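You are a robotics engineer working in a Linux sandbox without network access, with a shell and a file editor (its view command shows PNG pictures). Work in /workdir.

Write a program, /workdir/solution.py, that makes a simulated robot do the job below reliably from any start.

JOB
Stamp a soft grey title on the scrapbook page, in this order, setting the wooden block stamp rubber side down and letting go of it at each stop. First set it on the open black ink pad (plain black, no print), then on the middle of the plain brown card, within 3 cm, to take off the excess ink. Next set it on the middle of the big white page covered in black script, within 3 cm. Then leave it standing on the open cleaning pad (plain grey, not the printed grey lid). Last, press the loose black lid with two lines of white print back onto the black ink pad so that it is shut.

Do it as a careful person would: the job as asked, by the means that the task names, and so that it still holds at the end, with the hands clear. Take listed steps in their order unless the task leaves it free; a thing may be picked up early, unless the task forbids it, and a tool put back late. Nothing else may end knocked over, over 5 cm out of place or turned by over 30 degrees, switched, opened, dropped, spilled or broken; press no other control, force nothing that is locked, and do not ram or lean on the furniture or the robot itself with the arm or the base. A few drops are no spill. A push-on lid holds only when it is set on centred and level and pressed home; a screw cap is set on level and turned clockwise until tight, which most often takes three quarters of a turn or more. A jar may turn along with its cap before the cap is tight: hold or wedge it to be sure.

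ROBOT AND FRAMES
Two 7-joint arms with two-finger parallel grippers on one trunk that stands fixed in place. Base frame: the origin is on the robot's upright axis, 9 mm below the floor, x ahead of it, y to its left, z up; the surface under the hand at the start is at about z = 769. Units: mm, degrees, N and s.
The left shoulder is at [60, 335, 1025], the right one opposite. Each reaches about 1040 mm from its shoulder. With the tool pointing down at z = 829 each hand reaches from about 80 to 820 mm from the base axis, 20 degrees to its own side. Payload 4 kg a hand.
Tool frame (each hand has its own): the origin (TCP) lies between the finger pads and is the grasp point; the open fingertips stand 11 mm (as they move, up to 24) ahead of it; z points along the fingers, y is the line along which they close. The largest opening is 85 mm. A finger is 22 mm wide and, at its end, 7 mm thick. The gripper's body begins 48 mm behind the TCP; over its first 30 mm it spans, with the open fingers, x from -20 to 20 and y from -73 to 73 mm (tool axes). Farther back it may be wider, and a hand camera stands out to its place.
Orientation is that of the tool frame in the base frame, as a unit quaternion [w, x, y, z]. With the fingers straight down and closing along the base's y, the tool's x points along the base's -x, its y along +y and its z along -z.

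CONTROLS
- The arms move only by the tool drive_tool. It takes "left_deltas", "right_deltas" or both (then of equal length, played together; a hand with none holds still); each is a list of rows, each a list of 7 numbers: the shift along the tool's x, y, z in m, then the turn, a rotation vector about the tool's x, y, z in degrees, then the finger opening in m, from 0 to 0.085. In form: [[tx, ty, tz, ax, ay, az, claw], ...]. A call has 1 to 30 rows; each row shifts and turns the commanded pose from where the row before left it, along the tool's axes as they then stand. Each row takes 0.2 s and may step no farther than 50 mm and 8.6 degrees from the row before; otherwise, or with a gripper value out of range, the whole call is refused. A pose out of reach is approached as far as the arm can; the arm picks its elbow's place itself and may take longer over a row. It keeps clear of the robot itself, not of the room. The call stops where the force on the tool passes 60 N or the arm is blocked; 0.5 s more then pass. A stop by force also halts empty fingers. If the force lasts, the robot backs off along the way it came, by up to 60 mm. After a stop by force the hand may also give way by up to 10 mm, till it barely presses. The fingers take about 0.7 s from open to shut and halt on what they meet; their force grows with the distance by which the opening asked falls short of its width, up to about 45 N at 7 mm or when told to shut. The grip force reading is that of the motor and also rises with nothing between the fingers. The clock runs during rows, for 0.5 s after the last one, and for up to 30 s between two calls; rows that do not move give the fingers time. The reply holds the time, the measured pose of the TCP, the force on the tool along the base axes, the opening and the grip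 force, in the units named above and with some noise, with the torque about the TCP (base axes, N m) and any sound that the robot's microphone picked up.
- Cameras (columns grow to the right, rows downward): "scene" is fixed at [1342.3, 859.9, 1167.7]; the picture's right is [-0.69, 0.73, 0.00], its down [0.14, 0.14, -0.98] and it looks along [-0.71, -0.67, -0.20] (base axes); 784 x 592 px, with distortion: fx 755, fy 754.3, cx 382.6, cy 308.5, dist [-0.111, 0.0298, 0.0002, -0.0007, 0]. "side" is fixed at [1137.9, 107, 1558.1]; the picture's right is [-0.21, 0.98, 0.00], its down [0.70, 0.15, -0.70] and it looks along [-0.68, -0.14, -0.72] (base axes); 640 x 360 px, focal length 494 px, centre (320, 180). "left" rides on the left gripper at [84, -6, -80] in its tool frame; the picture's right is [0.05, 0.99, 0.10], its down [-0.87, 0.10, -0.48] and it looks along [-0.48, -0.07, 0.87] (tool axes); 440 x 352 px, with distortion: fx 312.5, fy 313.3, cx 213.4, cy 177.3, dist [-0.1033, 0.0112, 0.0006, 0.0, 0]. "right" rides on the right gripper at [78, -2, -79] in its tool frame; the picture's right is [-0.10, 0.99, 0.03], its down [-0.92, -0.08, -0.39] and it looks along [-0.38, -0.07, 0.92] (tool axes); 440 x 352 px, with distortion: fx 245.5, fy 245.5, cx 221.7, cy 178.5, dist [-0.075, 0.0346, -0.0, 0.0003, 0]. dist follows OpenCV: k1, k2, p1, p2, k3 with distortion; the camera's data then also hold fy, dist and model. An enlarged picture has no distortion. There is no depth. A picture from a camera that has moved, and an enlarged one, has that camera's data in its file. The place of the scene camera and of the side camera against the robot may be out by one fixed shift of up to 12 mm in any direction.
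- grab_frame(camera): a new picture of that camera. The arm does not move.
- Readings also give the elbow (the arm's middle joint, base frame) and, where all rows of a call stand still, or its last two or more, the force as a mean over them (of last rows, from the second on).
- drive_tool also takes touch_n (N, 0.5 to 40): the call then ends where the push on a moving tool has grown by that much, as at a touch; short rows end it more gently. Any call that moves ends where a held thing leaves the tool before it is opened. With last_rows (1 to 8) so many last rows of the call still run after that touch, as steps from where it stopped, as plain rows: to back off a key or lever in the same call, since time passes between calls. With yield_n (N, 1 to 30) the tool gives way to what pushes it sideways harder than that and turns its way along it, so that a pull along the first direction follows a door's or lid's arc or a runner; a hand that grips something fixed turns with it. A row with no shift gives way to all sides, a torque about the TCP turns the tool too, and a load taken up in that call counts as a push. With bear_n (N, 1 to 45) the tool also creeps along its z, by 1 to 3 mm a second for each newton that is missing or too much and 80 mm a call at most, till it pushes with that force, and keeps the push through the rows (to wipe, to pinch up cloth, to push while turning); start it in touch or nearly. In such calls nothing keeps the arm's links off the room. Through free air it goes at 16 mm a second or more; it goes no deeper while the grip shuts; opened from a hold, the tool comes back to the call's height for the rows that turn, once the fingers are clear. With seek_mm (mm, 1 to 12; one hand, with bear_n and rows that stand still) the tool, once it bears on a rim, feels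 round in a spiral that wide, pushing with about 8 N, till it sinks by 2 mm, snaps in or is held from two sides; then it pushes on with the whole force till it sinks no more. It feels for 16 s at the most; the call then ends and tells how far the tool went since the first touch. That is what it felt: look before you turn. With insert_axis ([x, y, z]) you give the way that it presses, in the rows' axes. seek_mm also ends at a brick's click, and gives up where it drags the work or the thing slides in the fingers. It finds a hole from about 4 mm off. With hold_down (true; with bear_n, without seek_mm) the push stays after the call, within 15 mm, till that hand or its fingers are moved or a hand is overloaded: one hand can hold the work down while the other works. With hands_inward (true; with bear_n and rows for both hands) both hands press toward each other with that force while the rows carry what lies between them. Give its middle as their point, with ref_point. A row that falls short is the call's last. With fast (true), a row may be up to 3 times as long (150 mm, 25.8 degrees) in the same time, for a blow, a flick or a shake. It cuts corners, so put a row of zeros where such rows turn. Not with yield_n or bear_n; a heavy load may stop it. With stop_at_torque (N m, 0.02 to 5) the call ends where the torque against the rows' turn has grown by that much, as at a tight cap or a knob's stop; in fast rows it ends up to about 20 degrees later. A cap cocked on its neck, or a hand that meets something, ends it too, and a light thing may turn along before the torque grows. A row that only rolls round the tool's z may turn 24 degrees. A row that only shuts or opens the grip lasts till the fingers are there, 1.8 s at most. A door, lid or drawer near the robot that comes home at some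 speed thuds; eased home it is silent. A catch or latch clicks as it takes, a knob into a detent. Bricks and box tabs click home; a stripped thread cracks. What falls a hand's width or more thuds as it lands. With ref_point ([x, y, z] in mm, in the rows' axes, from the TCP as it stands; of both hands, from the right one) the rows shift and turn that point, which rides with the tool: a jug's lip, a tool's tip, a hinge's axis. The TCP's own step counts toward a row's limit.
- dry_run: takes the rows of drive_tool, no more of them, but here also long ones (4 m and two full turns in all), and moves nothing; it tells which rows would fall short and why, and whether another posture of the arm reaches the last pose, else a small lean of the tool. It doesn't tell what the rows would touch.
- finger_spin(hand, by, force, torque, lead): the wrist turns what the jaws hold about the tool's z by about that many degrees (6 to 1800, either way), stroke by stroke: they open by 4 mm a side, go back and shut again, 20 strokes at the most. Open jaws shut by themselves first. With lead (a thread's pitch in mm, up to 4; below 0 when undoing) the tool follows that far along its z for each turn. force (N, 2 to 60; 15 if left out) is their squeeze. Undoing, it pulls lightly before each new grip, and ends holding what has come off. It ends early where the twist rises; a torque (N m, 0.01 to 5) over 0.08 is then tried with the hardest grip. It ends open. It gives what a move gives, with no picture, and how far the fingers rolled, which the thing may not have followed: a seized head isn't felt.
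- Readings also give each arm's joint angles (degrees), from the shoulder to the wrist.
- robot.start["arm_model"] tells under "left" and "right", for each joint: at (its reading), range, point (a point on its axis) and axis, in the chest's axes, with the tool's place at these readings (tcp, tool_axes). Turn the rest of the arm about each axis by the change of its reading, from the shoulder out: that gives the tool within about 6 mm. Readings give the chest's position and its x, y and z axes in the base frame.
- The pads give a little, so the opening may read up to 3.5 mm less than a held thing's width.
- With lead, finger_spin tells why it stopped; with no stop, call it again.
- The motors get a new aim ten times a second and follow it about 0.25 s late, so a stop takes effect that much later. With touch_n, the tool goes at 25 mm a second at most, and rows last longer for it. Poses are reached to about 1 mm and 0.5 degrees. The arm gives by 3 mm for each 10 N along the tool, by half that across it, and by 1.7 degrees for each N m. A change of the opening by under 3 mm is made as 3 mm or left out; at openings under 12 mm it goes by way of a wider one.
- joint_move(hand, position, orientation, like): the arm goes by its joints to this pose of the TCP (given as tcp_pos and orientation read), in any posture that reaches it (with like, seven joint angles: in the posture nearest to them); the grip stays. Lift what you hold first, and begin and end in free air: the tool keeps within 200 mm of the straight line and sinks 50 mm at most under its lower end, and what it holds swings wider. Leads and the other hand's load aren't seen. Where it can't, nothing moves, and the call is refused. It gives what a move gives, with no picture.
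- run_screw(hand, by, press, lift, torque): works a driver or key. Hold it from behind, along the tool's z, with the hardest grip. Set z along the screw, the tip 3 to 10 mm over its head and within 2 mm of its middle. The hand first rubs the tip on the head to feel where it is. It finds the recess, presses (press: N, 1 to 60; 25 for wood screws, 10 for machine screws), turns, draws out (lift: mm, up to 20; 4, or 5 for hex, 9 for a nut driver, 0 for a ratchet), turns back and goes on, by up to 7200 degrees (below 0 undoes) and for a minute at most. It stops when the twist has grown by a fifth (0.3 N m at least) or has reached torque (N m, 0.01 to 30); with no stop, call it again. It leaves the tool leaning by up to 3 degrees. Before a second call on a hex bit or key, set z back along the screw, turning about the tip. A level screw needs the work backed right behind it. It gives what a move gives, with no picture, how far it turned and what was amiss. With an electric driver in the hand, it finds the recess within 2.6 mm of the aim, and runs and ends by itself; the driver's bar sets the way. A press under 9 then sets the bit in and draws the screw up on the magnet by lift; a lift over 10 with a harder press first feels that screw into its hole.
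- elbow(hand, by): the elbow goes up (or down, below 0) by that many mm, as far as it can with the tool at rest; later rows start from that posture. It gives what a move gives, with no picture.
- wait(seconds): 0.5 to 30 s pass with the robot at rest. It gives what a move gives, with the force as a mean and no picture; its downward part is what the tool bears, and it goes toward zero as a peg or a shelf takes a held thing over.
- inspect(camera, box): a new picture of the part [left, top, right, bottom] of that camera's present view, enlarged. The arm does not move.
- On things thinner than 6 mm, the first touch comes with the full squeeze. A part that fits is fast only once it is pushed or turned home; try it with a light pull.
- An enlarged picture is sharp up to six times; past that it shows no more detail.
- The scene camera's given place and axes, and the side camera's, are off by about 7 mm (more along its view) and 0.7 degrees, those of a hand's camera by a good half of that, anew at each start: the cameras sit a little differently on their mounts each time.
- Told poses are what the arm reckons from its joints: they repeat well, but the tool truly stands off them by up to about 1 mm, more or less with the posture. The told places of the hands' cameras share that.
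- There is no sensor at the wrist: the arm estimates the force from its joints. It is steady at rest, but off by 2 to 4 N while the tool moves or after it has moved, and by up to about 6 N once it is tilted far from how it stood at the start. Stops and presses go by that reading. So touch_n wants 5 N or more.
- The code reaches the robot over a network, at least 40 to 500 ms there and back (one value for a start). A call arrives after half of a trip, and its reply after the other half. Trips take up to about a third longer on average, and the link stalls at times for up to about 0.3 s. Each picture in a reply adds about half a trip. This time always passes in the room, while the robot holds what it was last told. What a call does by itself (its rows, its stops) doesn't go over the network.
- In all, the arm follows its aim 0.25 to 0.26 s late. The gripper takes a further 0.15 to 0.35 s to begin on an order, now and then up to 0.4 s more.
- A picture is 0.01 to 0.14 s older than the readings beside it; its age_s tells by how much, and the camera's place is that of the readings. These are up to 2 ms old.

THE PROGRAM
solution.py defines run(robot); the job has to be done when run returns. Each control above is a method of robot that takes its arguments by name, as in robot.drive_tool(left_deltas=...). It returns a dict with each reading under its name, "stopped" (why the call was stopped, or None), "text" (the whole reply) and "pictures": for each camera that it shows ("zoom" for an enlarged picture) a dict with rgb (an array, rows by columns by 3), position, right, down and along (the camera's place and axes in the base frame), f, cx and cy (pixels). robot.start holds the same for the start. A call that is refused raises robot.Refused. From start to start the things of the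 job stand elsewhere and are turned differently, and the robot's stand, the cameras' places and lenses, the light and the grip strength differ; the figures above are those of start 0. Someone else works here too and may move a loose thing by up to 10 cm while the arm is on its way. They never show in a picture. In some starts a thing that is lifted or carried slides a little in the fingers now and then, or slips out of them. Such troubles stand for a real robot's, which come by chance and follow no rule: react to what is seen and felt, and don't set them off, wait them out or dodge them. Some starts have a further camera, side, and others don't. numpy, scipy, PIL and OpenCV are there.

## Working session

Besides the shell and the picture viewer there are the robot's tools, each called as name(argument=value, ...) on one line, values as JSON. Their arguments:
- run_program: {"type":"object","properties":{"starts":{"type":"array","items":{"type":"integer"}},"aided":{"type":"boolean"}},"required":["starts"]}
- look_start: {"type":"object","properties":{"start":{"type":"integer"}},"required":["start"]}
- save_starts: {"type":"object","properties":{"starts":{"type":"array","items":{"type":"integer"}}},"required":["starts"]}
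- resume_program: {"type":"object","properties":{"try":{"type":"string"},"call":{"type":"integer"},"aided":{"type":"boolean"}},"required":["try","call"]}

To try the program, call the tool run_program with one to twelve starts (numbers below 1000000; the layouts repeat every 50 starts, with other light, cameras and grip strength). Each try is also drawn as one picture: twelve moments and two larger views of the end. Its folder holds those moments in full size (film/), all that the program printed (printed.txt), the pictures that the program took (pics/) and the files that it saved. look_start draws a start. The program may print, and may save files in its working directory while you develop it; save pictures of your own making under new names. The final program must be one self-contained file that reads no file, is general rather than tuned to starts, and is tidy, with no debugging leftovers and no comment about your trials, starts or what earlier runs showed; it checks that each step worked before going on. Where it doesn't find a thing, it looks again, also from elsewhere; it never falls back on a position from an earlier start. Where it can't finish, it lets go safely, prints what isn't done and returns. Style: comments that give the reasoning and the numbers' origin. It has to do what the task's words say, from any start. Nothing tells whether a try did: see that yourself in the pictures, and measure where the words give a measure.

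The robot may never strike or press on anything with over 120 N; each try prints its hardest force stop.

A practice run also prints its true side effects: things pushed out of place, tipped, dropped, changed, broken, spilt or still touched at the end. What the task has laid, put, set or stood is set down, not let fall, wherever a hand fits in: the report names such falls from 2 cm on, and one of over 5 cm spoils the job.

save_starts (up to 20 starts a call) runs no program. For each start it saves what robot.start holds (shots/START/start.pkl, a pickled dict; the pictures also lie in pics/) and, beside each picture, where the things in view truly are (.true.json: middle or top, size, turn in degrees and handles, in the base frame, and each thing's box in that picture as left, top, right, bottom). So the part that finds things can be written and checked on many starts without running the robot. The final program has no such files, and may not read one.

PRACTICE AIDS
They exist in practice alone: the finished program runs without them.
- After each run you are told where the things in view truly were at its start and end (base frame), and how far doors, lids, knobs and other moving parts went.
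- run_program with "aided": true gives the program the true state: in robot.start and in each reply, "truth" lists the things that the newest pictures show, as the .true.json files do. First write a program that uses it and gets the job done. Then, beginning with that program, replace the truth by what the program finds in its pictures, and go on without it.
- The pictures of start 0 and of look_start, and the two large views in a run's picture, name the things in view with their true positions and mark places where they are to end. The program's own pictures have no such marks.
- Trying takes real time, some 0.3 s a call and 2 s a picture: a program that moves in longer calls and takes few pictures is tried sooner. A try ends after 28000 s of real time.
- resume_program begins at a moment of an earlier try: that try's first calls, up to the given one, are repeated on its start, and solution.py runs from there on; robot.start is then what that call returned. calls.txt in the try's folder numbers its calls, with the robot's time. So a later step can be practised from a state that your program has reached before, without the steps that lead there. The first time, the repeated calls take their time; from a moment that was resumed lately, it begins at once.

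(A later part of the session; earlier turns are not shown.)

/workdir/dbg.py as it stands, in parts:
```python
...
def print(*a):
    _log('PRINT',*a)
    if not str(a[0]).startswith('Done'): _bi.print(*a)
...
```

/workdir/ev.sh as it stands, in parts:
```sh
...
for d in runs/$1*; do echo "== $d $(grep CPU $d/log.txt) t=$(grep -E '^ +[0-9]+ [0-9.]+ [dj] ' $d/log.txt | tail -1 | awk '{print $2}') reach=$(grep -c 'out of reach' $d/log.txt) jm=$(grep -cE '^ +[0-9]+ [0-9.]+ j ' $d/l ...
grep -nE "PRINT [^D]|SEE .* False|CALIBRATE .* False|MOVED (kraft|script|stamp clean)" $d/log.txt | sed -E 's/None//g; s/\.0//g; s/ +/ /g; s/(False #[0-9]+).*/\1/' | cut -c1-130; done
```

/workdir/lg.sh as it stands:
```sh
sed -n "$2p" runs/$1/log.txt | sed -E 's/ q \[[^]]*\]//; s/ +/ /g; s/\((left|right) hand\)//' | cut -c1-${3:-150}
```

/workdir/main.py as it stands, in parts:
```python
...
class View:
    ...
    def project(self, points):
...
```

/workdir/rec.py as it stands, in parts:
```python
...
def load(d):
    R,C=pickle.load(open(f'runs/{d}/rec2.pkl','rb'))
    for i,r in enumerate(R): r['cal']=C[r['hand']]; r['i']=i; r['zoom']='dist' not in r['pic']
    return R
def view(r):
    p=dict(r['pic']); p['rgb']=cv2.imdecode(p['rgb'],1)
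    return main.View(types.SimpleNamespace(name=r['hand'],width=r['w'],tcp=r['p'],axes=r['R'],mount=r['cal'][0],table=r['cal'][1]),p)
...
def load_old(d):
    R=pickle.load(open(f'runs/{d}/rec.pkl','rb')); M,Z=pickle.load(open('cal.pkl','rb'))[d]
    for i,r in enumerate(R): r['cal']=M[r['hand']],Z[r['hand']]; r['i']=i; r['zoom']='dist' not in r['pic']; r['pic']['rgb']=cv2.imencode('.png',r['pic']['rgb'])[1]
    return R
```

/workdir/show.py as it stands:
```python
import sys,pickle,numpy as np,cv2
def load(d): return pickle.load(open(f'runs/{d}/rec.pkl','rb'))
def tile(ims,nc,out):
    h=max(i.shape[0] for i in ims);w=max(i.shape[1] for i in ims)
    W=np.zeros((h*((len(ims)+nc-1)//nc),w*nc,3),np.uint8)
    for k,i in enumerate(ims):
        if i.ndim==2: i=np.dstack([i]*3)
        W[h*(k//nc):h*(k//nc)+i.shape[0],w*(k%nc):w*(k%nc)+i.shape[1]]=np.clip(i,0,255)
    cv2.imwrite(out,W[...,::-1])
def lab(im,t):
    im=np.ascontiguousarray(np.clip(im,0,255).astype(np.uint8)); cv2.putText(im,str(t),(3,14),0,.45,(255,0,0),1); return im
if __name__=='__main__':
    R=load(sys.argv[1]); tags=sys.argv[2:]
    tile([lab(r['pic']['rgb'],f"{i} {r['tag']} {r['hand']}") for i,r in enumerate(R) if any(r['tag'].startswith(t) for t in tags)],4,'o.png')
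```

run_program(starts=[15,16,18], aided=true)

```text
start 15: the program ran to its end; ended at 853 s after 494 calls; force stops 0; side effects: none; picture: runs/021_start15/film.png
truly, at the start (base frame, mm): road trip stamp middle [477.0, 47.0, 780.0], turned 179.0 degrees; black ink pad middle [656.0, 67.0, 773.0], turned 164.0 degrees; kraft card middle [591.0, -429.0, 768.0], its own corners [[535.0, -399.0, 768.0], [546.0, -475.0, 768.0], [646.0, -459.0, 768.0], [635.0, -384.0, 768.0]], 100% lying open; script scrapbook page middle [638.0, -205.0, 768.0], its own corners [[470.0, -70.0, 768.0], [502.0, -373.0, 768.0], [806.0, -341.0, 768.0], [773.0, -37.0, 768.0]], 100% lying open; stamp cleaning pad middle [610.0, -74.0, 774.0], turned -102.0 degrees; glue stick cap middle [561.0, 354.0, 847.0], turned -62.0 degrees; glue stick middle [561.0, 354.0, 808.0], turned -62.0 degrees; ink dauber middle [403.0, 341.0, 795.0], turned -84.0 degrees; embossing crank middle [670.0, 410.0, 890.0], turned to 0.0 degrees (shut 0.0, open 1440.0); mint card middle [469.0, 182.0, 768.0], its own corners [[413.0, 211.0, 768.0], [425.0, 136.0, 768.0], [525.0, 152.0, 768.0], [513.0, 227.0, 768.0]], 100% lying open; paper burnisher middle [499.0, 99.0, 770.0], turned 8.0 degrees; pink dotted paper middle [629.0, 217.0, 768.0], its own corners [[539.0, 276.0, 768.0], [570.0, 127.0, 768.0], [719.0, 158.0, 768.0], [688.0, 307.0, 768.0]], 100% lying open; green sprig paper middle [634.0, 225.0, 768.0], its own corners [[550.0, 292.0, 768.0], [568.0, 141.0, 768.0], [719.0, 158.0, 768.0], [701.0, 310.0, 768.0]], 100% lying open; yellow check paper middle [640.0, 234.0, 768.0], its own corners [[561.0, 308.0, 768.0], [566.0, 155.0, 768.0], [718.0, 160.0, 768.0], [714.0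, 312.0, 768.0]], 100% lying open; embossing folder's lid middle [555.0, 507.0, 805.0], turned to -0.0 degrees (shut 0.0, open 110.0); embossing folder middle [559.0, 507.0, 800.0], slid to 0.0 (shut 0.0, open 200.0)
truly, at the end (base frame, mm): road trip stamp middle [610.0, -73.0, 793.0], turned 67.0 degrees; black ink pad middle [661.0, 61.0, 773.0], turned 163.0 degrees; kraft card middle [591.0, -429.0, 768.0], its own corners [[534.0, -400.0, 768.0], [546.0, -475.0, 768.0], [647.0, -459.0, 768.0], [635.0, -384.0, 768.0]], 100% lying open; script scrapbook page middle [638.0, -205.0, 768.0], its own corners [[470.0, -70.0, 768.0], [502.0, -373.0, 768.0], [805.0, -341.0, 768.0], [773.0, -38.0, 768.0]], 100% lying open; stamp cleaning pad middle [610.0, -74.0, 774.0], turned -102.0 degrees; embossing folder's lid middle [555.0, 507.0, 805.0], turned to -0.0 degrees (shut 0.0, open 110.0); embossing folder middle [559.0, 507.0, 800.0], slid to 0.0 (shut 0.0, open 200.0); embossing crank middle [670.0, 410.0, 890.0], turned to 0.0 degrees (shut 0.0, open 1440.0); sage flowered scrap middle [518.0, -605.0, 779.0], its own corners [[500.0, -589.0, 778.0], [500.0, -621.0, 778.0], [536.0, -620.0, 780.0], [536.0, -588.0, 780.0]], 100% lying open; narrow paper strip middle [553.0, -589.0, 780.0], its own corners [[503.0, -581.0, 779.0], [503.0, -589.0, 779.0], [602.0, -597.0, 781.0], [603.0, -589.0, 781.0]], 100% lying open; floral die cut middle [563.0, -591.0, 782.0], its own corners [[554.0, -570.0, 782.0], [553.0, -611.0, 782.0], [572.0, -612.0, 782.0], [573.0, -570.0, 782.0]], 100% lying open; glue stick cap middle [561.0, 354.0, 847.0], turned -62.0 degrees; yellow honeycomb tag middle [589.0, -579.0, 781.0], its own corners [[585.0, -563.0, 781.0], [581.0, -596.0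, 782.0], [598.0, -596.0, 782.0], [594.0, -563.0, 781.0]], 100% lying open; kraft paper strip middle [535.0, -642.0, 782.0], its own corners [[528.0, -605.0, 782.0], [530.0, -680.0, 781.0], [542.0, -680.0, 781.0], [540.0, -605.0, 782.0]], 100% lying open; orange paper strip middle [588.0, -607.0, 782.0], its own corners [[540.0, -604.0, 783.0], [541.0, -615.0, 782.0], [636.0, -611.0, 782.0], [635.0, -600.0, 782.0]], 100% lying open; white paper tab middle [524.0, -651.0, 781.0], its own corners [[509.0, -646.0, 780.0], [510.0, -658.0, 780.0], [540.0, -656.0, 781.0], [539.0, -644.0, 781.0]], 100% lying open
truly, parts that move: embossing crank turns from 0 (shut) to 1440 (open) degrees: 0 at the start, 0 to 0 on the way, 0 at the end; embossing folder's lid turns from 0 (shut) to 110 (open) degrees: -0 at the start, -0 to -0 on the way, -0 at the end; embossing folder slides from 0 (shut) to 200 (open) mm: 0 at the start, 0 to 0 on the way, 0 at the end; paper pad's cover turns from 0 (shut) to 180 (open) degrees: -0 at the start, -0 to -0 on the way, -0 at the end; punch lever turns from 0 (shut) to 12 (open) degrees: -0 at the start, -0 to -0 on the way, -0 at the end
Trouble with the stamp: it slipped out of the fingers. Looking again.
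Trouble with the stamp: it had fallen over. Looking again.
Trouble with the stamp: the stamp isn't where it was left. Looking again.
Trouble with the stamp: it had fallen over. Looking again.
Trouble with the stamp: it had fallen over. Looking again.
Trouble with the stamp: the stamp isn't where it was left. Looking again.
Trouble with the stamp: it had fallen over. Looking again.
Trouble with the stamp: it slipped out of the fingers. Looking again.
Trouble with the stamp: it had fallen over. Looking again.

start 16: the program ran to its end; ended at 527 s after 289 calls; force stops 0; side effects: stamp trip tipped; picture: runs/021_start16/film.png
truly, at the start (base frame, mm): road trip stamp middle [596.0, -111.0, 772.0], turned -57.0 degrees; black ink pad middle [679.0, -100.0, 765.0], turned -112.0 degrees; kraft card middle [509.0, -516.0, 759.0], its own corners [[461.0, -475.0, 759.0], [456.0, -551.0, 759.0], [557.0, -558.0, 759.0], [562.0, -482.0, 759.0]], 100% lying open; script scrapbook page middle [604.0, -308.0, 759.0], its own corners [[470.0, -139.0, 759.0], [435.0, -442.0, 759.0], [738.0, -476.0, 759.0], [773.0, -174.0, 759.0]], 100% lying open; stamp cleaning pad middle [686.0, -298.0, 766.0], turned 152.0 degrees; mint card middle [524.0, 106.0, 759.0], its own corners [[476.0, 148.0, 759.0], [470.0, 72.0, 759.0], [572.0, 65.0, 759.0], [577.0, 141.0, 759.0]], 100% lying open; paper burnisher middle [548.0, -20.0, 762.0], turned -4.0 degrees; glue stick cap middle [661.0, 253.0, 839.0], turned -144.0 degrees; pink dotted paper middle [688.0, 106.0, 760.0], its own corners [[613.0, 183.0, 760.0], [610.0, 31.0, 760.0], [763.0, 28.0, 760.0], [765.0, 181.0, 760.0]], 100% lying open; green sprig paper middle [695.0, 113.0, 760.0], its own corners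 [[627.0, 197.0, 760.0], [611.0, 45.0, 760.0], [763.0, 29.0, 760.0], [778.0, 181.0, 760.0]], 100% lying open; ink dauber middle [494.0, 276.0, 787.0], turned -97.0 degrees; glue stick middle [661.0, 253.0, 800.0], turned -144.0 degrees; yellow check paper middle [702.0, 120.0, 759.0], its own corners [[641.0, 209.0, 759.0], [612.0, 60.0, 759.0], [762.0, 31.0, 759.0], [791.0, 181.0, 759.0]], 100% lying open; embossing crank middle [796.0, 268.0, 882.0], turned to 0.0 degrees (shut 0.0, open 1440.0); black ink pad lid middle [792.0, -87.0, 763.0], turned -97.0 degrees; embossing folder's lid middle [699.0, 382.0, 797.0], turned to -0.0 degrees (shut 0.0, open 110.0)
truly, at the end (base frame, mm): road trip stamp middle [552.0, -228.0, 773.0], turned -92.0 degrees; black ink pad middle [680.0, -100.0, 765.0], turned -112.0 degrees; kraft card middle [509.0, -516.0, 759.0], its own corners [[461.0, -475.0, 759.0], [456.0, -551.0, 759.0], [557.0, -558.0, 759.0], [562.0, -482.0, 759.0]], 100% lying open; script scrapbook page middle [604.0, -308.0, 759.0], its own corners [[470.0, -139.0, 759.0], [435.0, -442.0, 759.0], [738.0, -477.0, 759.0], [773.0, -174.0, 759.0]], 100% lying open; stamp cleaning pad middle [686.0, -298.0, 766.0], turned 152.0 degrees; yellow honeycomb tag middle [475.0, -663.0, 772.0], its own corners [[474.0, -645.0, 772.0], [463.0, -677.0, 773.0], [480.0, -681.0, 773.0], [484.0, -647.0, 772.0]], 100% lying open; cream paper strip middle [530.0, -665.0, 771.0], its own corners [[457.0, -645.0, 771.0], [454.0, -661.0, 771.0], [604.0, -685.0, 771.0], [607.0, -669.0, 771.0]], 100% lying open; floral die cut middle [447.0, -668.0, 773.0], its own corners [[443.0, -645.0, 773.0], [433.0, -686.0, 772.0], [451.0, -690.0, 773.0], [461.0, -650.0, 773.0]], 100%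 lying open; narrow paper strip middle [437.0, -664.0, 771.0], its own corners [[391.0, -645.0, 770.0], [388.0, -653.0, 770.0], [484.0, -682.0, 772.0], [486.0, -674.0, 772.0]], 100% lying open; coffee mug middle [654.0, -617.0, 806.0], turned -100.0 degrees; orange paper strip middle [467.0, -689.0, 773.0], its own corners [[422.0, -675.0, 774.0], [420.0, -686.0, 773.0], [513.0, -704.0, 773.0], [515.0, -693.0, 773.0]], 100% lying open; black paper pennant middle [422.0, -679.0, 772.0], its own corners [[428.0, -666.0, 772.0], [414.0, -680.0, 772.0], [427.0, -686.0, 772.0], [428.0, -666.0, 772.0]], 100% lying open; sage flowered scrap middle [400.0, -671.0, 770.0], its own corners [[386.0, -652.0, 769.0], [379.0, -683.0, 769.0], [414.0, -691.0, 771.0], [421.0, -659.0, 771.0]], 100% lying open; gear lever photo middle [526.0, -715.0, 775.0], its own corners [[457.0, -655.0, 778.0], [444.0, -755.0, 773.0], [595.0, -775.0, 773.0], [608.0, -674.0, 778.0]], 100% lying open; white square card middle [450.0, -707.0, 772.0], its own corners [[421.0, -661.0, 772.0], [404.0, -736.0, 771.0], [478.0, -752.0, 772.0], [495.0, -678.0, 772.0]], 100% lying open; truck photo middle [523.0, -718.0, 775.0], its own corners [[454.0, -657.0, 778.0], [440.0, -757.0, 773.0], [591.0, -779.0, 773.0], [605.0, -678.0, 777.0]], 100% lying open
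truly, parts that move: embossing crank turns from 0 (shut) to 1440 (open) degrees: 0 at the start, 0 to 0 on the way, 0 at the end; embossing folder's lid turns from 0 (shut) to 110 (open) degrees: -0 at the start, -0 to -0 on the way, -0 at the end; embossing folder slides from 0 (shut) to 200 (open) mm: 0 at the start, 0 to 0 on the way, 0 at the end; paper pad's cover turns from 0 (shut) to 180 (open) degrees: -0 at the start, -0 to -0 on the way, -0 at the end; punch lever turns from 0 (shut) to 12 (open) degrees: -0 at the start, -0 to -0 on the way, -0 at the end; album cover turns from 0 (shut) to 180 (open) degrees: -0 at the start, -0 to -0 on the way, -0 at the end
Trouble with the stamp: it slipped out of the fingers. Looking again.
Trouble with the stamp: it had fallen over. Looking again.
Trouble with the stamp: the stamp isn't where it was left. Looking again.
Stopped: the stamp wasn't found. Not done: setting the stamp on the brown card; setting the stamp on the page; setting the stamp on the cleaning pad; shutting the ink pad; checking that the stamp still stands on the cleaning pad.

start 18: the program ran to its end; ended at 880 s after 488 calls; force stops 0; side effects: none; picture: runs/021_start18/film.png
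truly, at the start (base frame, mm): road trip stamp middle [557.0, 18.0, 779.0], turned -6.0 degrees; black ink pad middle [649.0, -10.0, 772.0], turned 142.0 degrees; kraft card middle [561.0, -465.0, 766.0], its own corners [[508.0, -430.0, 766.0], [513.0, -506.0, 766.0], [615.0, -500.0, 766.0], [610.0, -424.0, 766.0]], 100% lying open; script scrapbook page middle [628.0, -246.0, 766.0], its own corners [[473.0, -96.0, 766.0], [479.0, -401.0, 766.0], [783.0, -395.0, 766.0], [777.0, -90.0, 766.0]], 100% lying open; stamp cleaning pad middle [616.0, -116.0, 772.0], turned 178.0 degrees; glue stick cap middle [511.0, 321.0, 846.0], turned -75.0 degrees; glue stick middle [511.0, 321.0, 806.0], turned -75.0 degrees; ink dauber middle [441.0, 318.0, 794.0], turned -89.0 degrees; mint card middle [493.0, 154.0, 766.0], its own corners [[440.0, 189.0, 766.0], [445.0, 113.0, 766.0], [546.0, 119.0, 766.0], [541.0, 195.0, 766.0]], 100% lying open; embossing crank middle [686.0, 369.0, 889.0], turned to 0.0 degrees (shut 0.0, open 1440.0); paper burnisher middle [516.0, 69.0, 769.0], turned 3.0 degrees; pink dotted paper middle [656.0, 175.0, 767.0], its own corners [[571.0, 242.0, 767.0], [589.0, 91.0, 767.0], [740.0, 109.0, 767.0], [722.0, 260.0, 767.0]], 100% lying open; green sprig paper middle [662.0, 183.0, 767.0], its own corners [[583.0, 257.0, 767.0], [588.0, 105.0, 766.0], [740.0, 110.0, 767.0], [735.0, 262.0, 767.0]], 100% lying open; yellow check paper middle [667.0, 192.0, 766.0], its own corners [[596.0, 272.0, 766.0], [587.0, 120.0, 766.0], [739.0, 111.0, 766.0], [748.0, 263.0, 766.0]], 100% lying open; embossing folder's lid middle [590.0, 484.0, 804.0], turned to -0.0 degrees (shut 0.0, open 110.0); embossing folder middle [594.0, 484.0, 799.0], slid to 0.0 (shut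 0.0, open 200.0)
truly, at the end (base frame, mm): road trip stamp middle [616.0, -116.0, 791.0], turned -4.0 degrees; black ink pad middle [651.0, -10.0, 772.0], turned 142.0 degrees; kraft card middle [562.0, -465.0, 766.0], its own corners [[508.0, -431.0, 766.0], [514.0, -507.0, 766.0], [616.0, -498.0, 766.0], [609.0, -422.0, 766.0]], 100% lying open; script scrapbook page middle [628.0, -246.0, 766.0], its own corners [[473.0, -96.0, 766.0], [479.0, -401.0, 766.0], [783.0, -395.0, 766.0], [777.0, -90.0, 766.0]], 100% lying open; stamp cleaning pad middle [616.0, -116.0, 772.0], turned 178.0 degrees; floral die cut middle [520.0, -623.0, 779.0], its own corners [[513.0, -602.0, 779.0], [508.0, -643.0, 779.0], [527.0, -645.0, 779.0], [532.0, -604.0, 779.0]], 100% lying open; narrow paper strip middle [510.0, -621.0, 778.0], its own corners [[461.0, -608.0, 776.0], [460.0, -617.0, 776.0], [559.0, -633.0, 778.0], [560.0, -625.0, 778.0]], 100% lying open; yellow honeycomb tag middle [548.0, -614.0, 779.0], its own corners [[544.0, -597.0, 778.0], [538.0, -631.0, 779.0], [554.0, -632.0, 779.0], [554.0, -598.0, 778.0]], 100% lying open; sage flowered scrap middle [474.0, -633.0, 776.0], its own corners [[457.0, -616.0, 776.0], [455.0, -648.0, 776.0], [491.0, -651.0, 777.0], [493.0, -619.0, 777.0]], 100% lying open; orange paper strip middle [543.0, -642.0, 779.0], its own corners [[496.0, -634.0, 780.0], [496.0, -645.0, 780.0], [591.0, -650.0, 779.0], [591.0, -639.0, 779.0]], 100% lying open; glue stick cap middle [511.0, 321.0, 846.0], turned -75.0 degrees; embossing crank middle [686.0, 369.0, 889.0], turned to 0.0 degrees (shut 0.0, open 1440.0); white square card middle [528.0, -662.0, 778.0], its own corners [[493.0, -621.0, 778.0], [487.0, -696.0, 777.0], [563.0,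 -703.0, 778.0], [569.0, -627.0, 778.0]], 100% lying open; cream paper strip middle [603.0, -610.0, 778.0], its own corners [[527.0, -599.0, 778.0], [526.0, -616.0, 778.0], [679.0, -620.0, 778.0], [679.0, -603.0, 778.0]], 100% lying open; kraft paper strip middle [488.0, -672.0, 779.0], its own corners [[484.0, -635.0, 779.0], [480.0, -710.0, 779.0], [492.0, -710.0, 779.0], [496.0, -635.0, 779.0]], 100% lying open; white paper tab middle [476.0, -680.0, 778.0], its own corners [[461.0, -674.0, 778.0], [461.0, -686.0, 778.0], [491.0, -686.0, 778.0], [491.0, -674.0, 778.0]], 100% lying open
truly, parts that move: embossing crank turns from 0 (shut) to 1440 (open) degrees: 0 at the start, 0 to 0 on the way, 0 at the end; embossing folder's lid turns from 0 (shut) to 110 (open) degrees: -0 at the start, -0 to -0 on the way, -0 at the end; embossing folder slides from 0 (shut) to 200 (open) mm: 0 at the start, 0 to 0 on the way, 0 at the end; paper pad's cover turns from 0 (shut) to 180 (open) degrees: -0 at the start, -0 to -0 on the way, -0 at the end
Trouble with the stamp: the fingers missed the stamp. Looking again.
Trouble with the stamp: it slipped out of the fingers. Looking again.
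Trouble with the stamp: it had fallen over. Looking again.
Trouble with the stamp: the stamp isn't where it was left. Looking again.
Trouble with the stamp: it had fallen over. Looking again.
Trouble with the stamp: it had fallen over. Looking again.
Trouble with the stamp: the stamp isn't where it was left. Looking again.
Trouble with the stamp: it had fallen over. Looking again.
Trouble with the stamp: it slipped out of the fingers. Looking again.
Trouble with the stamp: it had fallen over. Looking again.
```

```bash
cd /workdir && for d in runs/021*; do echo "== $d"; grep -nE "PRINT [^D]|^SEE stamp|SPOT_FALLEN|PLAN_TIP|LID_GAP" $d/log.txt | grep -v "tilt 0.0/0$" | sed -E 's/None//g; s/\.[0-9]+//g; s/ +/ /g; s/array//; s/[()]//g; s/(False #[0-9]+).*/\1/; s/Trouble with the stamp//; s/Looking again.//' | cut -c1-100; done
```

```text
== runs/021_start15
61:PRINT ==== drop
90:PRINT : it slipped out of the fingers. 
98:SEE stamp False #42
99:SPOT_FALLEN #44 44, 26, 24, [646, 12, 791], -20 [648, 11, 779]
101:SPOT_FALLEN #46 44, 26, 24, [647, 11, 791], -20 [648, 11, 779]
102:PLAN_TIPPING 0 right q1 lean 60 -> [540. -17. 768.] 19 -20
119:PRINT : it had fallen over. 
181:PRINT ==== back
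183:PLAN_TIPPING 4 left q3 lean -20 -> [655. 66. 806.] -9 60
202:SPOT_FALLEN #62 44, 26, 24, [656, 65, 791], -100 [655, 67, 791]
204:PLAN_TIPPING 2 left q3 lean -4 -> [656. 66. 792.] 36 60
230:SEE stamp False #64
235:SEE stamp False #66
240:SEE stamp False #68
241:PRINT : the stamp isn't where it was left. 
247:SEE stamp False #70
248:SPOT_FALLEN #72 44, 24, 26, [644, 58, 793], -56 [645, 58, 792]
250:SPOT_FALLEN #74 44, 24, 26, [644, 57, 793], 124 [645, 58, 792]
251:PLAN_TIPPING 4 left q3 lean -12 -> [570. 13. 768.] -32 52
272:PRINT : it had fallen over. 
278:SEE stamp False #76
279:SPOT_FALLEN #78 44, 26, 24, [549, 21, 791], 64 [552, 22, 779]
281:SPOT_FALLEN #80 44, 26, 24, [549, 21, 791], 64 [552, 22, 779]
282:PLAN_TIPPING 0 right q3 lean -20 -> [570. 13. 768.] 64 60
303:PRINT : it had fallen over. 
362:PRINT ==== side
364:PLAN_TIPPING 2 right q3 lean -20 -> [ 556. -265. 768.] 68 60
387:SEE stamp False #98
392:SEE stamp False #100
397:SEE stamp False #102
398:PRINT : the stamp isn't where it was left. 
404:SEE stamp False #104
405:SPOT_FALLEN #106 44, 26, 24, [ 555, -266, 791], -28 [557, -266, 780]
407:SPOT_FALLEN #108 44, 26, 24, [ 556, -265, 791], -28 [557, -266, 780]
408:PLAN_TIPPING 2 right q1 lean 60 -> [540. -17. 768.] 49 -20
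427:PRINT : it had fallen over. 
489:PRINT ==== drop
517:PRINT : it slipped out of the fingers. 
525:SEE stamp False #130
526:SPOT_FALLEN #132 44, 26, 24, [555, -71, 791], -108 [553, -72, 780]
528:SPOT_FALLEN #134 44, 26, 24, [553, -72, 791], -108 [553, -72, 780]
529:PLAN_TIPPING 2 left q1 lean 52 -> [510. -17. 768.] -38 -20
546:PRINT : it had fallen over. 
603:LID_GAP inf
652:LID_GAP 1
666:LID_GAP 0
== runs/021_start16
61:PRINT ==== drop
90:PRINT : it slipped out of the fingers. 
98:SEE stamp False #41
99:SPOT_FALLEN #43 44, 26, 24, [613, -78, 783], -96 [613, -78, 771]
101:SPOT_FALLEN #45 44, 26, 24, [613, -78, 783], -96 [613, -78, 771]
102:PLAN_TIPPING 1 right q1 lean 52 -> [517. -94. 760.] 28 -20
119:PRINT : it had fallen over. 
170:SEE stamp True #59 [ 678 -100 797] 98, 38, 6 ERR [-0 -0 0] yaw 0 tilt 6/0
172:PRINT ==== back
174:PLAN_TIPPING 1 right q1 lean 60 -> [ 545. -227. 759.] -17 -20
195:SPOT_FALLEN #61 44, 26, 24, [ 544, -226, 783], 76 [545, -226, 772]
197:PLAN_TIPPING 3 right q1 lean 44 -> [ 545. -227. 759.] -2 -20
220:SEE stamp False #63
225:SEE stamp False #65
230:SEE stamp False #67
231:PRINT : the stamp isn't where it was left. 
237:SEE stamp False #69
238:SPOT_FALLEN #71 [552, -228, 773]
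243:SEE stamp False #73
244:SPOT_FALLEN #75 [552, -228, 773]
249:SEE stamp False #77
250:SPOT_FALLEN #79 [552, -228, 773]
255:SEE stamp False #81
256:SPOT_FALLEN #83 [552, -228, 773]
261:SEE stamp False #85
262:SPOT_FALLEN #87 [552, -228, 773]
267:SEE stamp False #89
268:SPOT_FALLEN #91 [552, -228, 773]
283:SEE stamp False #101
288:SEE stamp False #103
293:SEE stamp False #105
310:SEE stamp False #115
315:SEE stamp False #117
320:SEE stamp False #119
325:SEE stamp False #121
330:SEE stamp False #123
335:SEE stamp False #125
336:PRINT Stopped: the stamp wasn't found. Not done: setting the stamp on the brown card; setting th
== runs/021_start18
60:PRINT ==== drop
75:PRINT : the fingers missed the stamp. 
116:PRINT : it slipped out of the fingers. 
124:SEE stamp False #48
125:SPOT_FALLEN #50 44, 26, 24, [611, -56, 790], -48 [612, -57, 778]
127:SPOT_FALLEN #52 44, 26, 24, [611, -57, 790], -48 [612, -57, 778]
128:PLAN_TIPPING 0 right q1 lean 60 -> [518. -58. 766.] 61 -20
147:PRINT : it had fallen over. 
199:PRINT ==== back
201:PLAN_TIPPING 5 right q3 lean -4 -> [ 568. -166. 766.] 63 60
219:SPOT_FALLEN #68 44, 26, 24, [ 563, -171, 789], -28 [563, -171, 778]
221:PLAN_TIPPING 0 right q3 lean -20 -> [ 568. -166. 766.] 63 60
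244:SEE stamp False #70
249:SEE stamp False #72
254:SEE stamp False #74
255:PRINT : the stamp isn't where it was left. 
261:SEE stamp False #76
262:SPOT_FALLEN #78 44, 24, 26, [ 566 , -168, 791], -28 [567, -168, 779]
264:SPOT_FALLEN #80 44, 24, 26, [ 566 , -168, 791], 152 [567, -168, 779]
265:PLAN_TIPPING 1 right q3 lean -20 -> [518. -58. 766.] 76 60
282:PRINT : it had fallen over. 
288:SEE stamp False #82
289:SPOT_FALLEN #84 44, 26, 24, [515, -59, 789], 168 [517, -59, 778]
291:SPOT_FALLEN #86 44, 26, 24, [515, -59, 789], 168 [517, -59, 778]
292:PLAN_TIPPING 0 right q3 lean -20 -> [518. -58. 766.] 76 60
309:PRINT : it had fallen over. 
364:PRINT ==== side
366:PLAN_TIPPING 3 right q3 lean -20 -> [ 548. -306. 766.] 48 52
389:SEE stamp False #104
394:SEE stamp False #106
399:SEE stamp False #108
400:PRINT : the stamp isn't where it was left. 
406:SEE stamp False #110
407:SPOT_FALLEN #112 44, 26, 24, [ 544, -310, 789], -40 [545, -311, 778]
409:SPOT_FALLEN #114 44, 26, 24, [ 545, -311, 789], -40 [545, -311, 778]
410:PLAN_TIPPING 2 right q1 lean 52 -> [518. -58. 766.] 61 -20
427:PRINT : it had fallen over. 
483:PRINT ==== drop
511:PRINT : it slipped out of the fingers. 
519:SEE stamp False #136
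520:SPOT_FALLEN #138 44, 26, 24, [ 611, -170, 789], -8 [613, -171, 778]
522:SPOT_FALLEN #140 44, 26, 24, [ 612, -171, 789], -8 [613, -171, 778]
523:PLAN_TIPPING 1 right q1 lean 60 -> [518. -58. 766.] 31 -20
540:PRINT : it had fallen over. 
594:LID_GAP inf
647:LID_GAP 0
661:LID_GAP 0
```

```bash
cd /workdir && python3 rec.py 021_start16 59 71 75 79; sh lg.sh 021_start16 150,170 150
```

```text
OUTLINE #53 [-0.26 1.21 0. ] -1.70
SEE ink pad True #53 [ 679.29 -100.65 771.58] ((68.3), (12.0), (0.0)) ERR [-0.71 -0.65 0.58] yaw 0.3 tilt 0.0/0
SEARCH #54 0.68
REFINE #55 0.87
SEAT_IN_HAND #55 [2.83 0.64 8.22] d [-0.16 0.64 0.27] [ 1.53 -0.87 0.06] ERR [-0.93 -1.42 0.3 ] yaw 0.5 tilt 1.9/1
 143 267.1 d left 8 [679.7, -94.4, 815.1] -82 26 F [0.2, -1.9, 2.5] w 24.0 
 MOVED road trip stamp [670.0, -26.0, 794.0] -82.0 -> [680.0, -100.0, 796.0] -82.0 2
SEARCH #56 0.67
REFINE #57 0.87
SEAT_IN_HAND #57 [3.02 0.63 7.89] d [ 0.19 -0.01 -0.32] [0.47 0.21 0.14] ERR [-0.32 -0.9 0.46] yaw 0.4 tilt 0.6/2
 146 269.2 d left 3 [678.8, -94.0, 808.5] -83 26 F [0.4, -1.5, 1.0] w 24.0 
 MOVED road trip stamp [680.0, -100.0, 796.0] -82.0 -> [679.0, -100.0, 789.0] -82.0 2
 147 270.5 d left 3 [679.0, -93.9, 804.4] -83 26 F [1.4, -1.8, 1.2] w 24.0 ['touch_n'] 
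 MOVED road trip stamp [679.0, -100.0, 789.0] -82.0 -> [680.0, -100.0, 785.0] -82.0 2
 148 272.2 d left 3 [679.3, -94.3, 805.4] -83 26 F [1.4, -0.9, 1.2] w 39.7 
 149 274.5 d left 8 [679.3, -94.2, 889.9] -83 26 F [1.4, -1.1, 0.4] w 39.7 
 150 276.4 d left 3 [674.0, -75.0, 889.1] -83 26 F [0.2, -2.0, 2.2] w 85.1 
SEARCH #58 0.89
SEARCH #58 0.92
REFINE #59 0.98
SEE stamp True #59 [ 678.79 -100.92 797.96] ((98.0), (38.4), (6.6)) ERR [-0.21 -0.92 0.96] yaw 0.0 tilt 6.6/0
```

View /workdir/o.png

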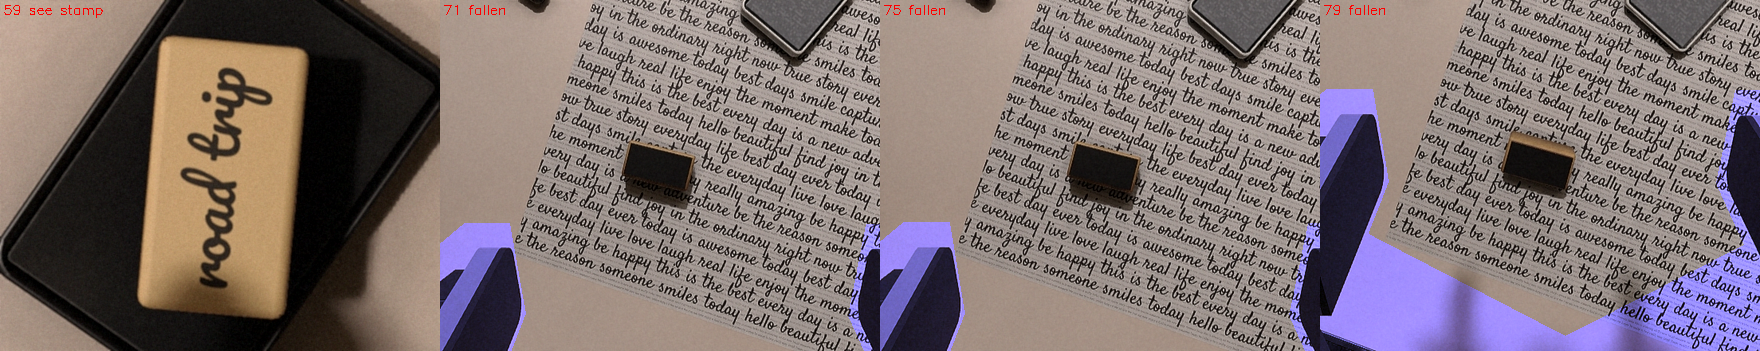

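```bash
cd /workdir && cat > t8.py <<'E'
from rec import *
ims=[]
for d,ids in (('021_start16',(45,61,71,79)),('021_start15',(46,74,80,134)),('021_start18',(52,80,86,140))):
    R=load(d)
    for i in ids:
        v=view(R[i]); c=v.project(np.array(R[i]['T']['road trip stamp']['centre'])).astype(int)
        ims.append(lab(cv2.resize(cv2.getRectSubPix(v.picture['rgb'],(110,90),tuple(map(float,c))),None,fx=2.4,fy=2.4,interpolation=cv2.INTER_CUBIC),f'{d[-2:]} {i}'))
tile(ims,4,'o.png')
E
python3 t8.py
```

```text
(no output)
```

View /workdir/o.png

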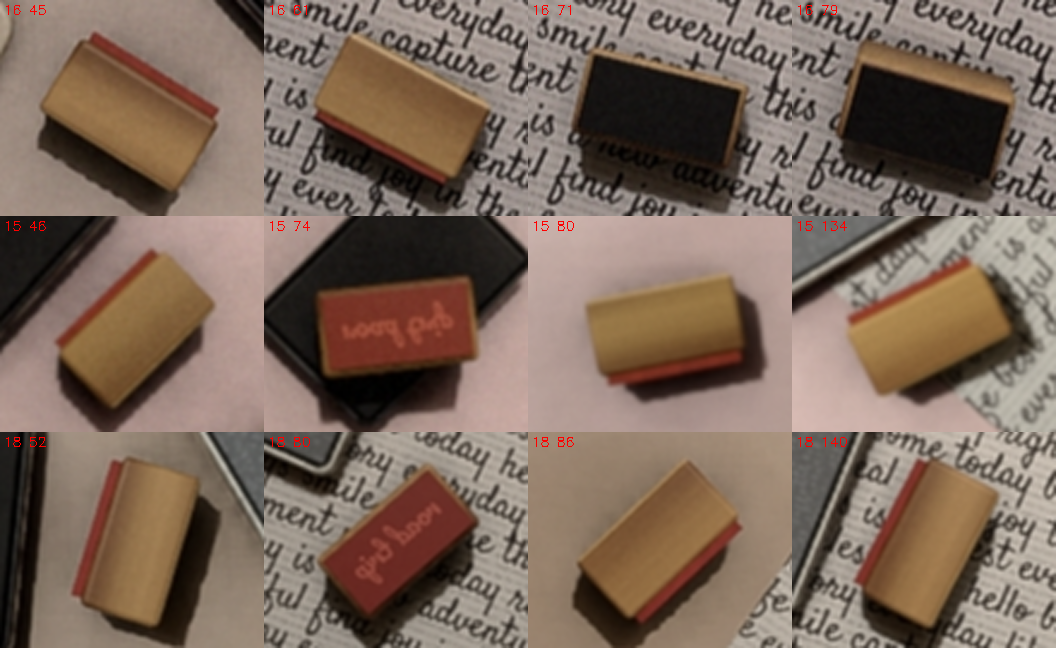

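```bash
cd /workdir
sh lg.sh 021_start16 174,186 130; ls runs/006_start14/film runs/005_start0/film| head -40 | tr '\n' ' '; python3 - <<'E'
from rec import *
ims=[]
for d in ['003_start0','004_start0','005_start0','006_start1','006_start14','006_start17','006_start26','008_start14']:
    im=cv2.imread(f'runs/{d}/film.png')[...,::-1]; ims.append(lab(im[400:600,960:1280],d))
tile(ims,4,'o.png')
E
```

```text
PLAN_TIPPING 1.9 right q1 lean 60 -> [ 545. -227. 759.] -17 -20
 154 283.4 d left 9 [656.1, -90.4, 990.1] -35 25 F [0.5, -1.3, 0.5] w 85.1 
 155 288.9 d left 24 [499.0, 540.1, 1059.7] 0 15 F [1.9, -2.5, 1.4] w 85.1 
 156 295.6 d right 19 [667.3, -101.4, 887.2] 8 67 F [0.5, -0.1, 0.9] w 60.2 
 157 297.8 d right 7 [668.6, -102.5, 830.2] 8 67 F [-1.4, 1.2, 1.2] w 60.2 
 158 300.9 d right 12 [668.1, -101.7, 796.9] 8 67 F [-0.1, -0.2, 1.5] w 60.2 ['touch_n'] 
 159 302.6 d right 3 [668.0, -101.7, 796.8] 8 67 F [-0.1, -0.4, 1.4] w 51.8 
 160 305.3 d right 8 [668.1, -101.9, 799.0] 8 67 F [-0.3, 0.1, 0.4] w 44.2 ['touch_n'] 
 MOVED road trip stamp [679.0, -100.0, 784.0] -82.0 -> [680.0, -100.0, 786.0] -82.0 0
 161 306.4 d right 2 [668.1, -101.9, 798.9] 8 67 F [-0.4, -0.1, 0.6] w 44.2 
 162 307.8 d right 3 [667.8, -102.3, 820.7] 8 67 F [-1.0, 0.1, 0.4] w 44.2 
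 MOVED road trip stamp [680.0, -100.0, 786.0] -82.0 -> [679.0, -101.0, 808.0] -83.0 0
 163 313.1 d right 23 [556.5, -229.3, 811.5] -17 -20 F [3.4, -0.4, 1.7] w 44.2 
runs/005_start0/film: 00_0s.png 01_6s.png 02_12s.png 03_17s.png 04_22s.png 05_30s.png 06_42s.png 07_50s.png 08_55s.png 09_61s.png 10_67s.png 11_67s.png  runs/006_start14/film: 00_0s.png 01_22s.png 02_40s.png 03_59s.png 04_78s.png 05_95s.png 06_114s.png 07_136s.png 08_162s.png 09_197s.png 10_232s.png 11_259s.png 
```

View /workdir/o.png

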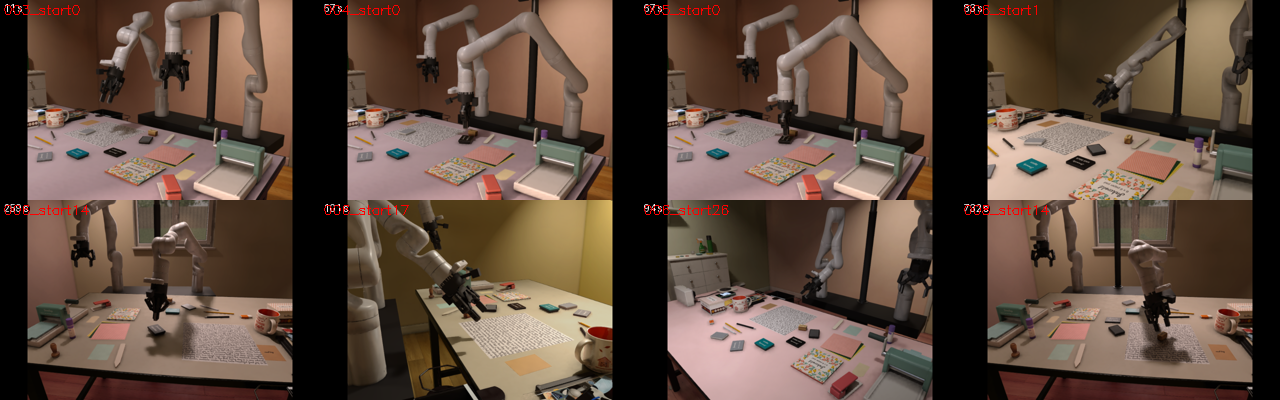

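```bash
cd /workdir && python3 - <<'E'
from rec import *
ims=[]
for d in ['006_start14','007_start14','008_start14']:
    import glob
    im=cv2.imread(sorted(glob.glob(f'runs/{d}/film/*'))[-1])[...,::-1]; ims.append(lab(cv2.resize(im[370:490,470:784],None,fx=3,fy=3,interpolation=cv2.INTER_CUBIC),d))
tile(ims[::2],1,'o.png')
E
grep -nE "touch|MOVED (kraft|script)" runs/006_start14/log.txt | sed -E 's/ q \[[^]]*\]//; s/ +/ /g' | cut -c1-130 | head -24
```

```text
60: MOVED kraft card [929.0, 458.0, 769.0] None -> [931.0, 463.0, 769.0] None None
84: MOVED kraft card [930.0, 462.0, 769.0] None -> [931.0, 471.0, 769.0] None None
85: MOVED script scrapbook page [844.0, 246.0, 769.0] None -> [845.0, 286.0, 769.0] None None
87: MOVED kraft card [931.0, 471.0, 769.0] None -> [931.0, 477.0, 769.0] None None
88: MOVED script scrapbook page [845.0, 286.0, 769.0] None -> [845.0, 292.0, 769.0] None None
95: MOVED kraft card [931.0, 477.0, 769.0] None -> [933.0, 483.0, 769.0] None None
96: MOVED script scrapbook page [845.0, 292.0, 769.0] None -> [846.0, 299.0, 769.0] None None
99: MOVED kraft card [933.0, 483.0, 769.0] None -> [935.0, 496.0, 769.0] None None
100: MOVED script scrapbook page [846.0, 299.0, 769.0] None -> [846.0, 312.0, 769.0] None None
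```

View /workdir/o.png

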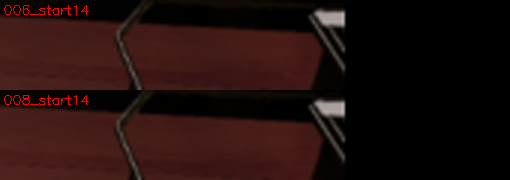

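```bash
cd /workdir && python3 - <<'E'
from rec import *
import glob
ims=[]
for d in ['006_start14','008_start14']:
    im=cv2.imread(sorted(glob.glob(f'runs/{d}/film/*'))[-1])[...,::-1]; ims.append(lab(cv2.resize(im[270:375,340:585],None,fx=2.2,fy=2.2,interpolation=cv2.INTER_CUBIC),d))
R=load_old('006_start14'); print([(r['i'],r['tag']) for r in R if r['tag'] not in('survey','calib')])
ims+=[lab(view(r).rgb-8,r['tag']) for r in R if r['tag'].startswith('held') and 'lid' not in r['tag']][-2:]
tile(ims,2,'o.png')
E
sed -n '40,100p' runs/006_start14/log.txt | grep -v pennant | sed -E 's/ q \[[^]]*\]//; s/ +/ /g; s/None//g; s/\.0//g' | cut -c1-105
```

```text
[(18, 'pre stamp'), (19, 'prez stamp'), (20, 'held pad'), (21, 'pre stamp'), (22, 'prez stamp'), (23, 'held card'), (24, 'pre stamp'), (25, 'prez stamp'), (26, 'held page'), (27, 'pre stamp'), (28, 'prez stamp'), (29, 'held clean'), (30, 'pre stamp'), (31, 'prez stamp'), (32, 'pre lid'), (33, 'prez lid'), (34, 'lidheld pad'), (35, 'heldz lid'), (36, 'lidover pad'), (37, 'heldz lid'), (38, 'on lid'), (39, 'onz lid')]
128.1 left [770. 44. 809.] -29 49 err [-0.1 -0.1 0.1] F [1.3, -0.6, 4] w 65.7 0 
129.6 left [770. 44. 849.] -29 49 err [-0.5 -0.8 0.4] F [-0.5, -0.6, 0.9] w 65.7 0 
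PLAN card 3.4337653726194524 left (-30, 0, 37, 44)
130.9 left [716. 74. 864.] -30 37 err [-0.7 0.4 0.2] F [1.3, -0.2, 1.5] w 85.2 0.1 
134 left [770. 42. 846.] -30 37 err [ 0.6 -0.2 -0.5] F [-0.7, 0.1, 3.9] w 66.4 0 
136 left [770. 42. 811.] -30 37 err [ 0.9 -0. 0.2] F [2.1, 0, 3.4] w 66.4 0.1 
137.4 left [771. 42. 811.] -30 37 err [-0.2 0.1 -0.1] F [1.9, -0.1, 3.5] w 43.9 27.9 
138.5 left [770. 42. 831.] -30 37 err [-0.6 -0. 0.3] F [0.3, -0.6, 1.1] w 43.9 42.3 
 MOVED road trip stamp [777, 38, 794] 60 -> [776, 38, 814] 59 0
143.6 left [843. 458. 831.] 0 37 err [ 1.6 -0.4 -1.6] F [-0.8, 0.6, 1.2] w 43.9 42.1 
 MOVED road trip stamp [776, 38, 814] 59 -> [852, 457, 812] 89 0
146.6 left [921. 458. 831.] 0 37 err [ 0.1 0.4 -0.4] F [-0.2, -1, 2.2] w 43.9 42.3 
 MOVED road trip stamp [852, 457, 812] 89 -> [929, 458, 814] 90 0
148.7 left [921. 458. 807.] 0 37 err [ 0.1 -0.3 0.2] F [0.2, -0.1, 2.7] w 43.9 41.4 
 MOVED road trip stamp [929, 458, 814] 90 -> [929, 457, 790] 90 0
152.1 left [921. 458. 789.] 0 37 err [-0.1 -0.4 10.7] F [-0.3, -0.6, 4] w 43.9 41.8 stopped in row 14 (le
 MOVED road trip stamp [929, 457, 790] 90 -> [929, 458, 782] 90 0
 MOVED kraft card [929, 458, 769]  -> [931, 463, 769]  
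153.6 left [921. 458. 799.] 0 37 err [-0.1 0.1 -0.6] F [0.1, -0.6, 3.2] w 65.7 0.1 
155.1 left [921. 458. 839.] 0 37 err [-0.5 0.2 0.1] F [-1.8, -0.3, 2.3] w 65.7 0.1 
PLAN page 3.370577322562464 left (-1, 0, 37, 44)
156.9 left [854. 460. 864.] -1 37 err [ 0.3 -0.8 0.5] F [-0.1, 1.2, 3] w 85.2 0.1 
160 left [920. 458. 834.] -1 37 err [ 0.5 0.4 -0.1] F [-1.5, -1.4, 0.9] w 66.4 0 
162.1 left [920. 458. 799.] -1 37 err [-0.4 -0.3 -0.4] F [-1, -0.2, 2.5] w 66.4 0.1 
163.4 left [920. 458. 798.] -1 37 err [-0.1 -0.4 0.4] F [-0.9, 0.9, 2.4] w 43.9 28.1 
164.9 left [920. 458. 831.] -1 37 err [-0.3 -0. -0.1] F [0.3, 0.1, 1.3] w 43.9 41.7 
 MOVED road trip stamp [928, 457, 783] 88 -> [929, 458, 814] 88 0
168.4 left [758. 246. 830.] 0 37 err [0.6 0.2 0.9] F [0.3, -0.2, 2.1] w 43.9 42 
 MOVED road trip stamp [929, 458, 814] 88 -> [767, 246, 816] 89 0
171.3 left [836. 246. 830.] 0 37 err [-0.2 0.1 -0.8] F [-1.2, -1, 1.9] w 43.9 41.9 
 MOVED road trip stamp [766, 246, 816] 89 -> [844, 246, 814] 90 0
173 left [836. 246. 807.] 0 37 err [-0.7 0.3 0. ] F [-0.9, -0.3, 1.8] w 43.9 41.6 
 MOVED road trip stamp [844, 246, 814] 90 -> [844, 246, 791] 90 0
176.6 left [836. 246. 789.] 0 37 err [0.2 0.4 9.4] F [-0.2, -1.1, 2.2] w 43.9 41.8 stopped in row 14 (lef
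 MOVED road trip stamp [844, 246, 791] 90 -> [845, 246, 782] 89 1
 MOVED kraft card [930, 462, 769]  -> [931, 471, 769]  
 MOVED script scrapbook page [844, 246, 769]  -> [845, 286, 769]  
177.9 left [836. 246. 798.] 0 37 err [ 0.2 0.5 -0.5] F [-0.9, -0.5, 1.5] w 65.7 0.1 
 MOVED kraft card [931, 471, 769]  -> [931, 477, 769]  
 MOVED script scrapbook page [845, 286, 769]  -> [845, 292, 769]  
179.6 left [837. 247. 838.] 0 37 err [ 0.3 -0.6 0.6] F [-2.5, 0.7, 1] w 65.7 0 
PLAN clean 2.190762333248481 left (-1, -21, 22, 44)
181.7 left [795. 248. 864.] -1 22 err [-0.2 -1. -1.6] F [-0.4, -0.6, 2.1] w 85.2 0.1 
185.5 left [840. 247. 834.] -1 22 err [-0. 1.3 1. ] F [0.2, -0.6, 2.5] w 66.4 0 
187.8 left [840. 247. 799.] -1 22 err [-1.2 -0.4 -0.9] F [-0.9, 1.2, 2] w 66.4 0.2 
189.1 left [839. 247. 798.] -1 22 err [ 0.9 -0.3 1.7] F [-0.1, 0.1, 3] w 43.9 28.2 
 MOVED kraft card [931, 477, 769]  -> [933, 483, 769]  
 MOVED script scrapbook page [845, 292, 769]  -> [846, 299, 769]  
190.9 left [840. 247. 831.] -1 22 err [-0.9 0.6 -1.6] F [-1.1, -0.3, 0.8] w 43.9 41.7 
 MOVED road trip stamp [845, 247, 782] 89 -> [845, 248, 812] 89 0
 MOVED kraft card [933, 483, 769]  -> [935, 496, 769]  
 MOVED script scrapbook page [846, 299, 769]  -> [846, 312, 769]  
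```

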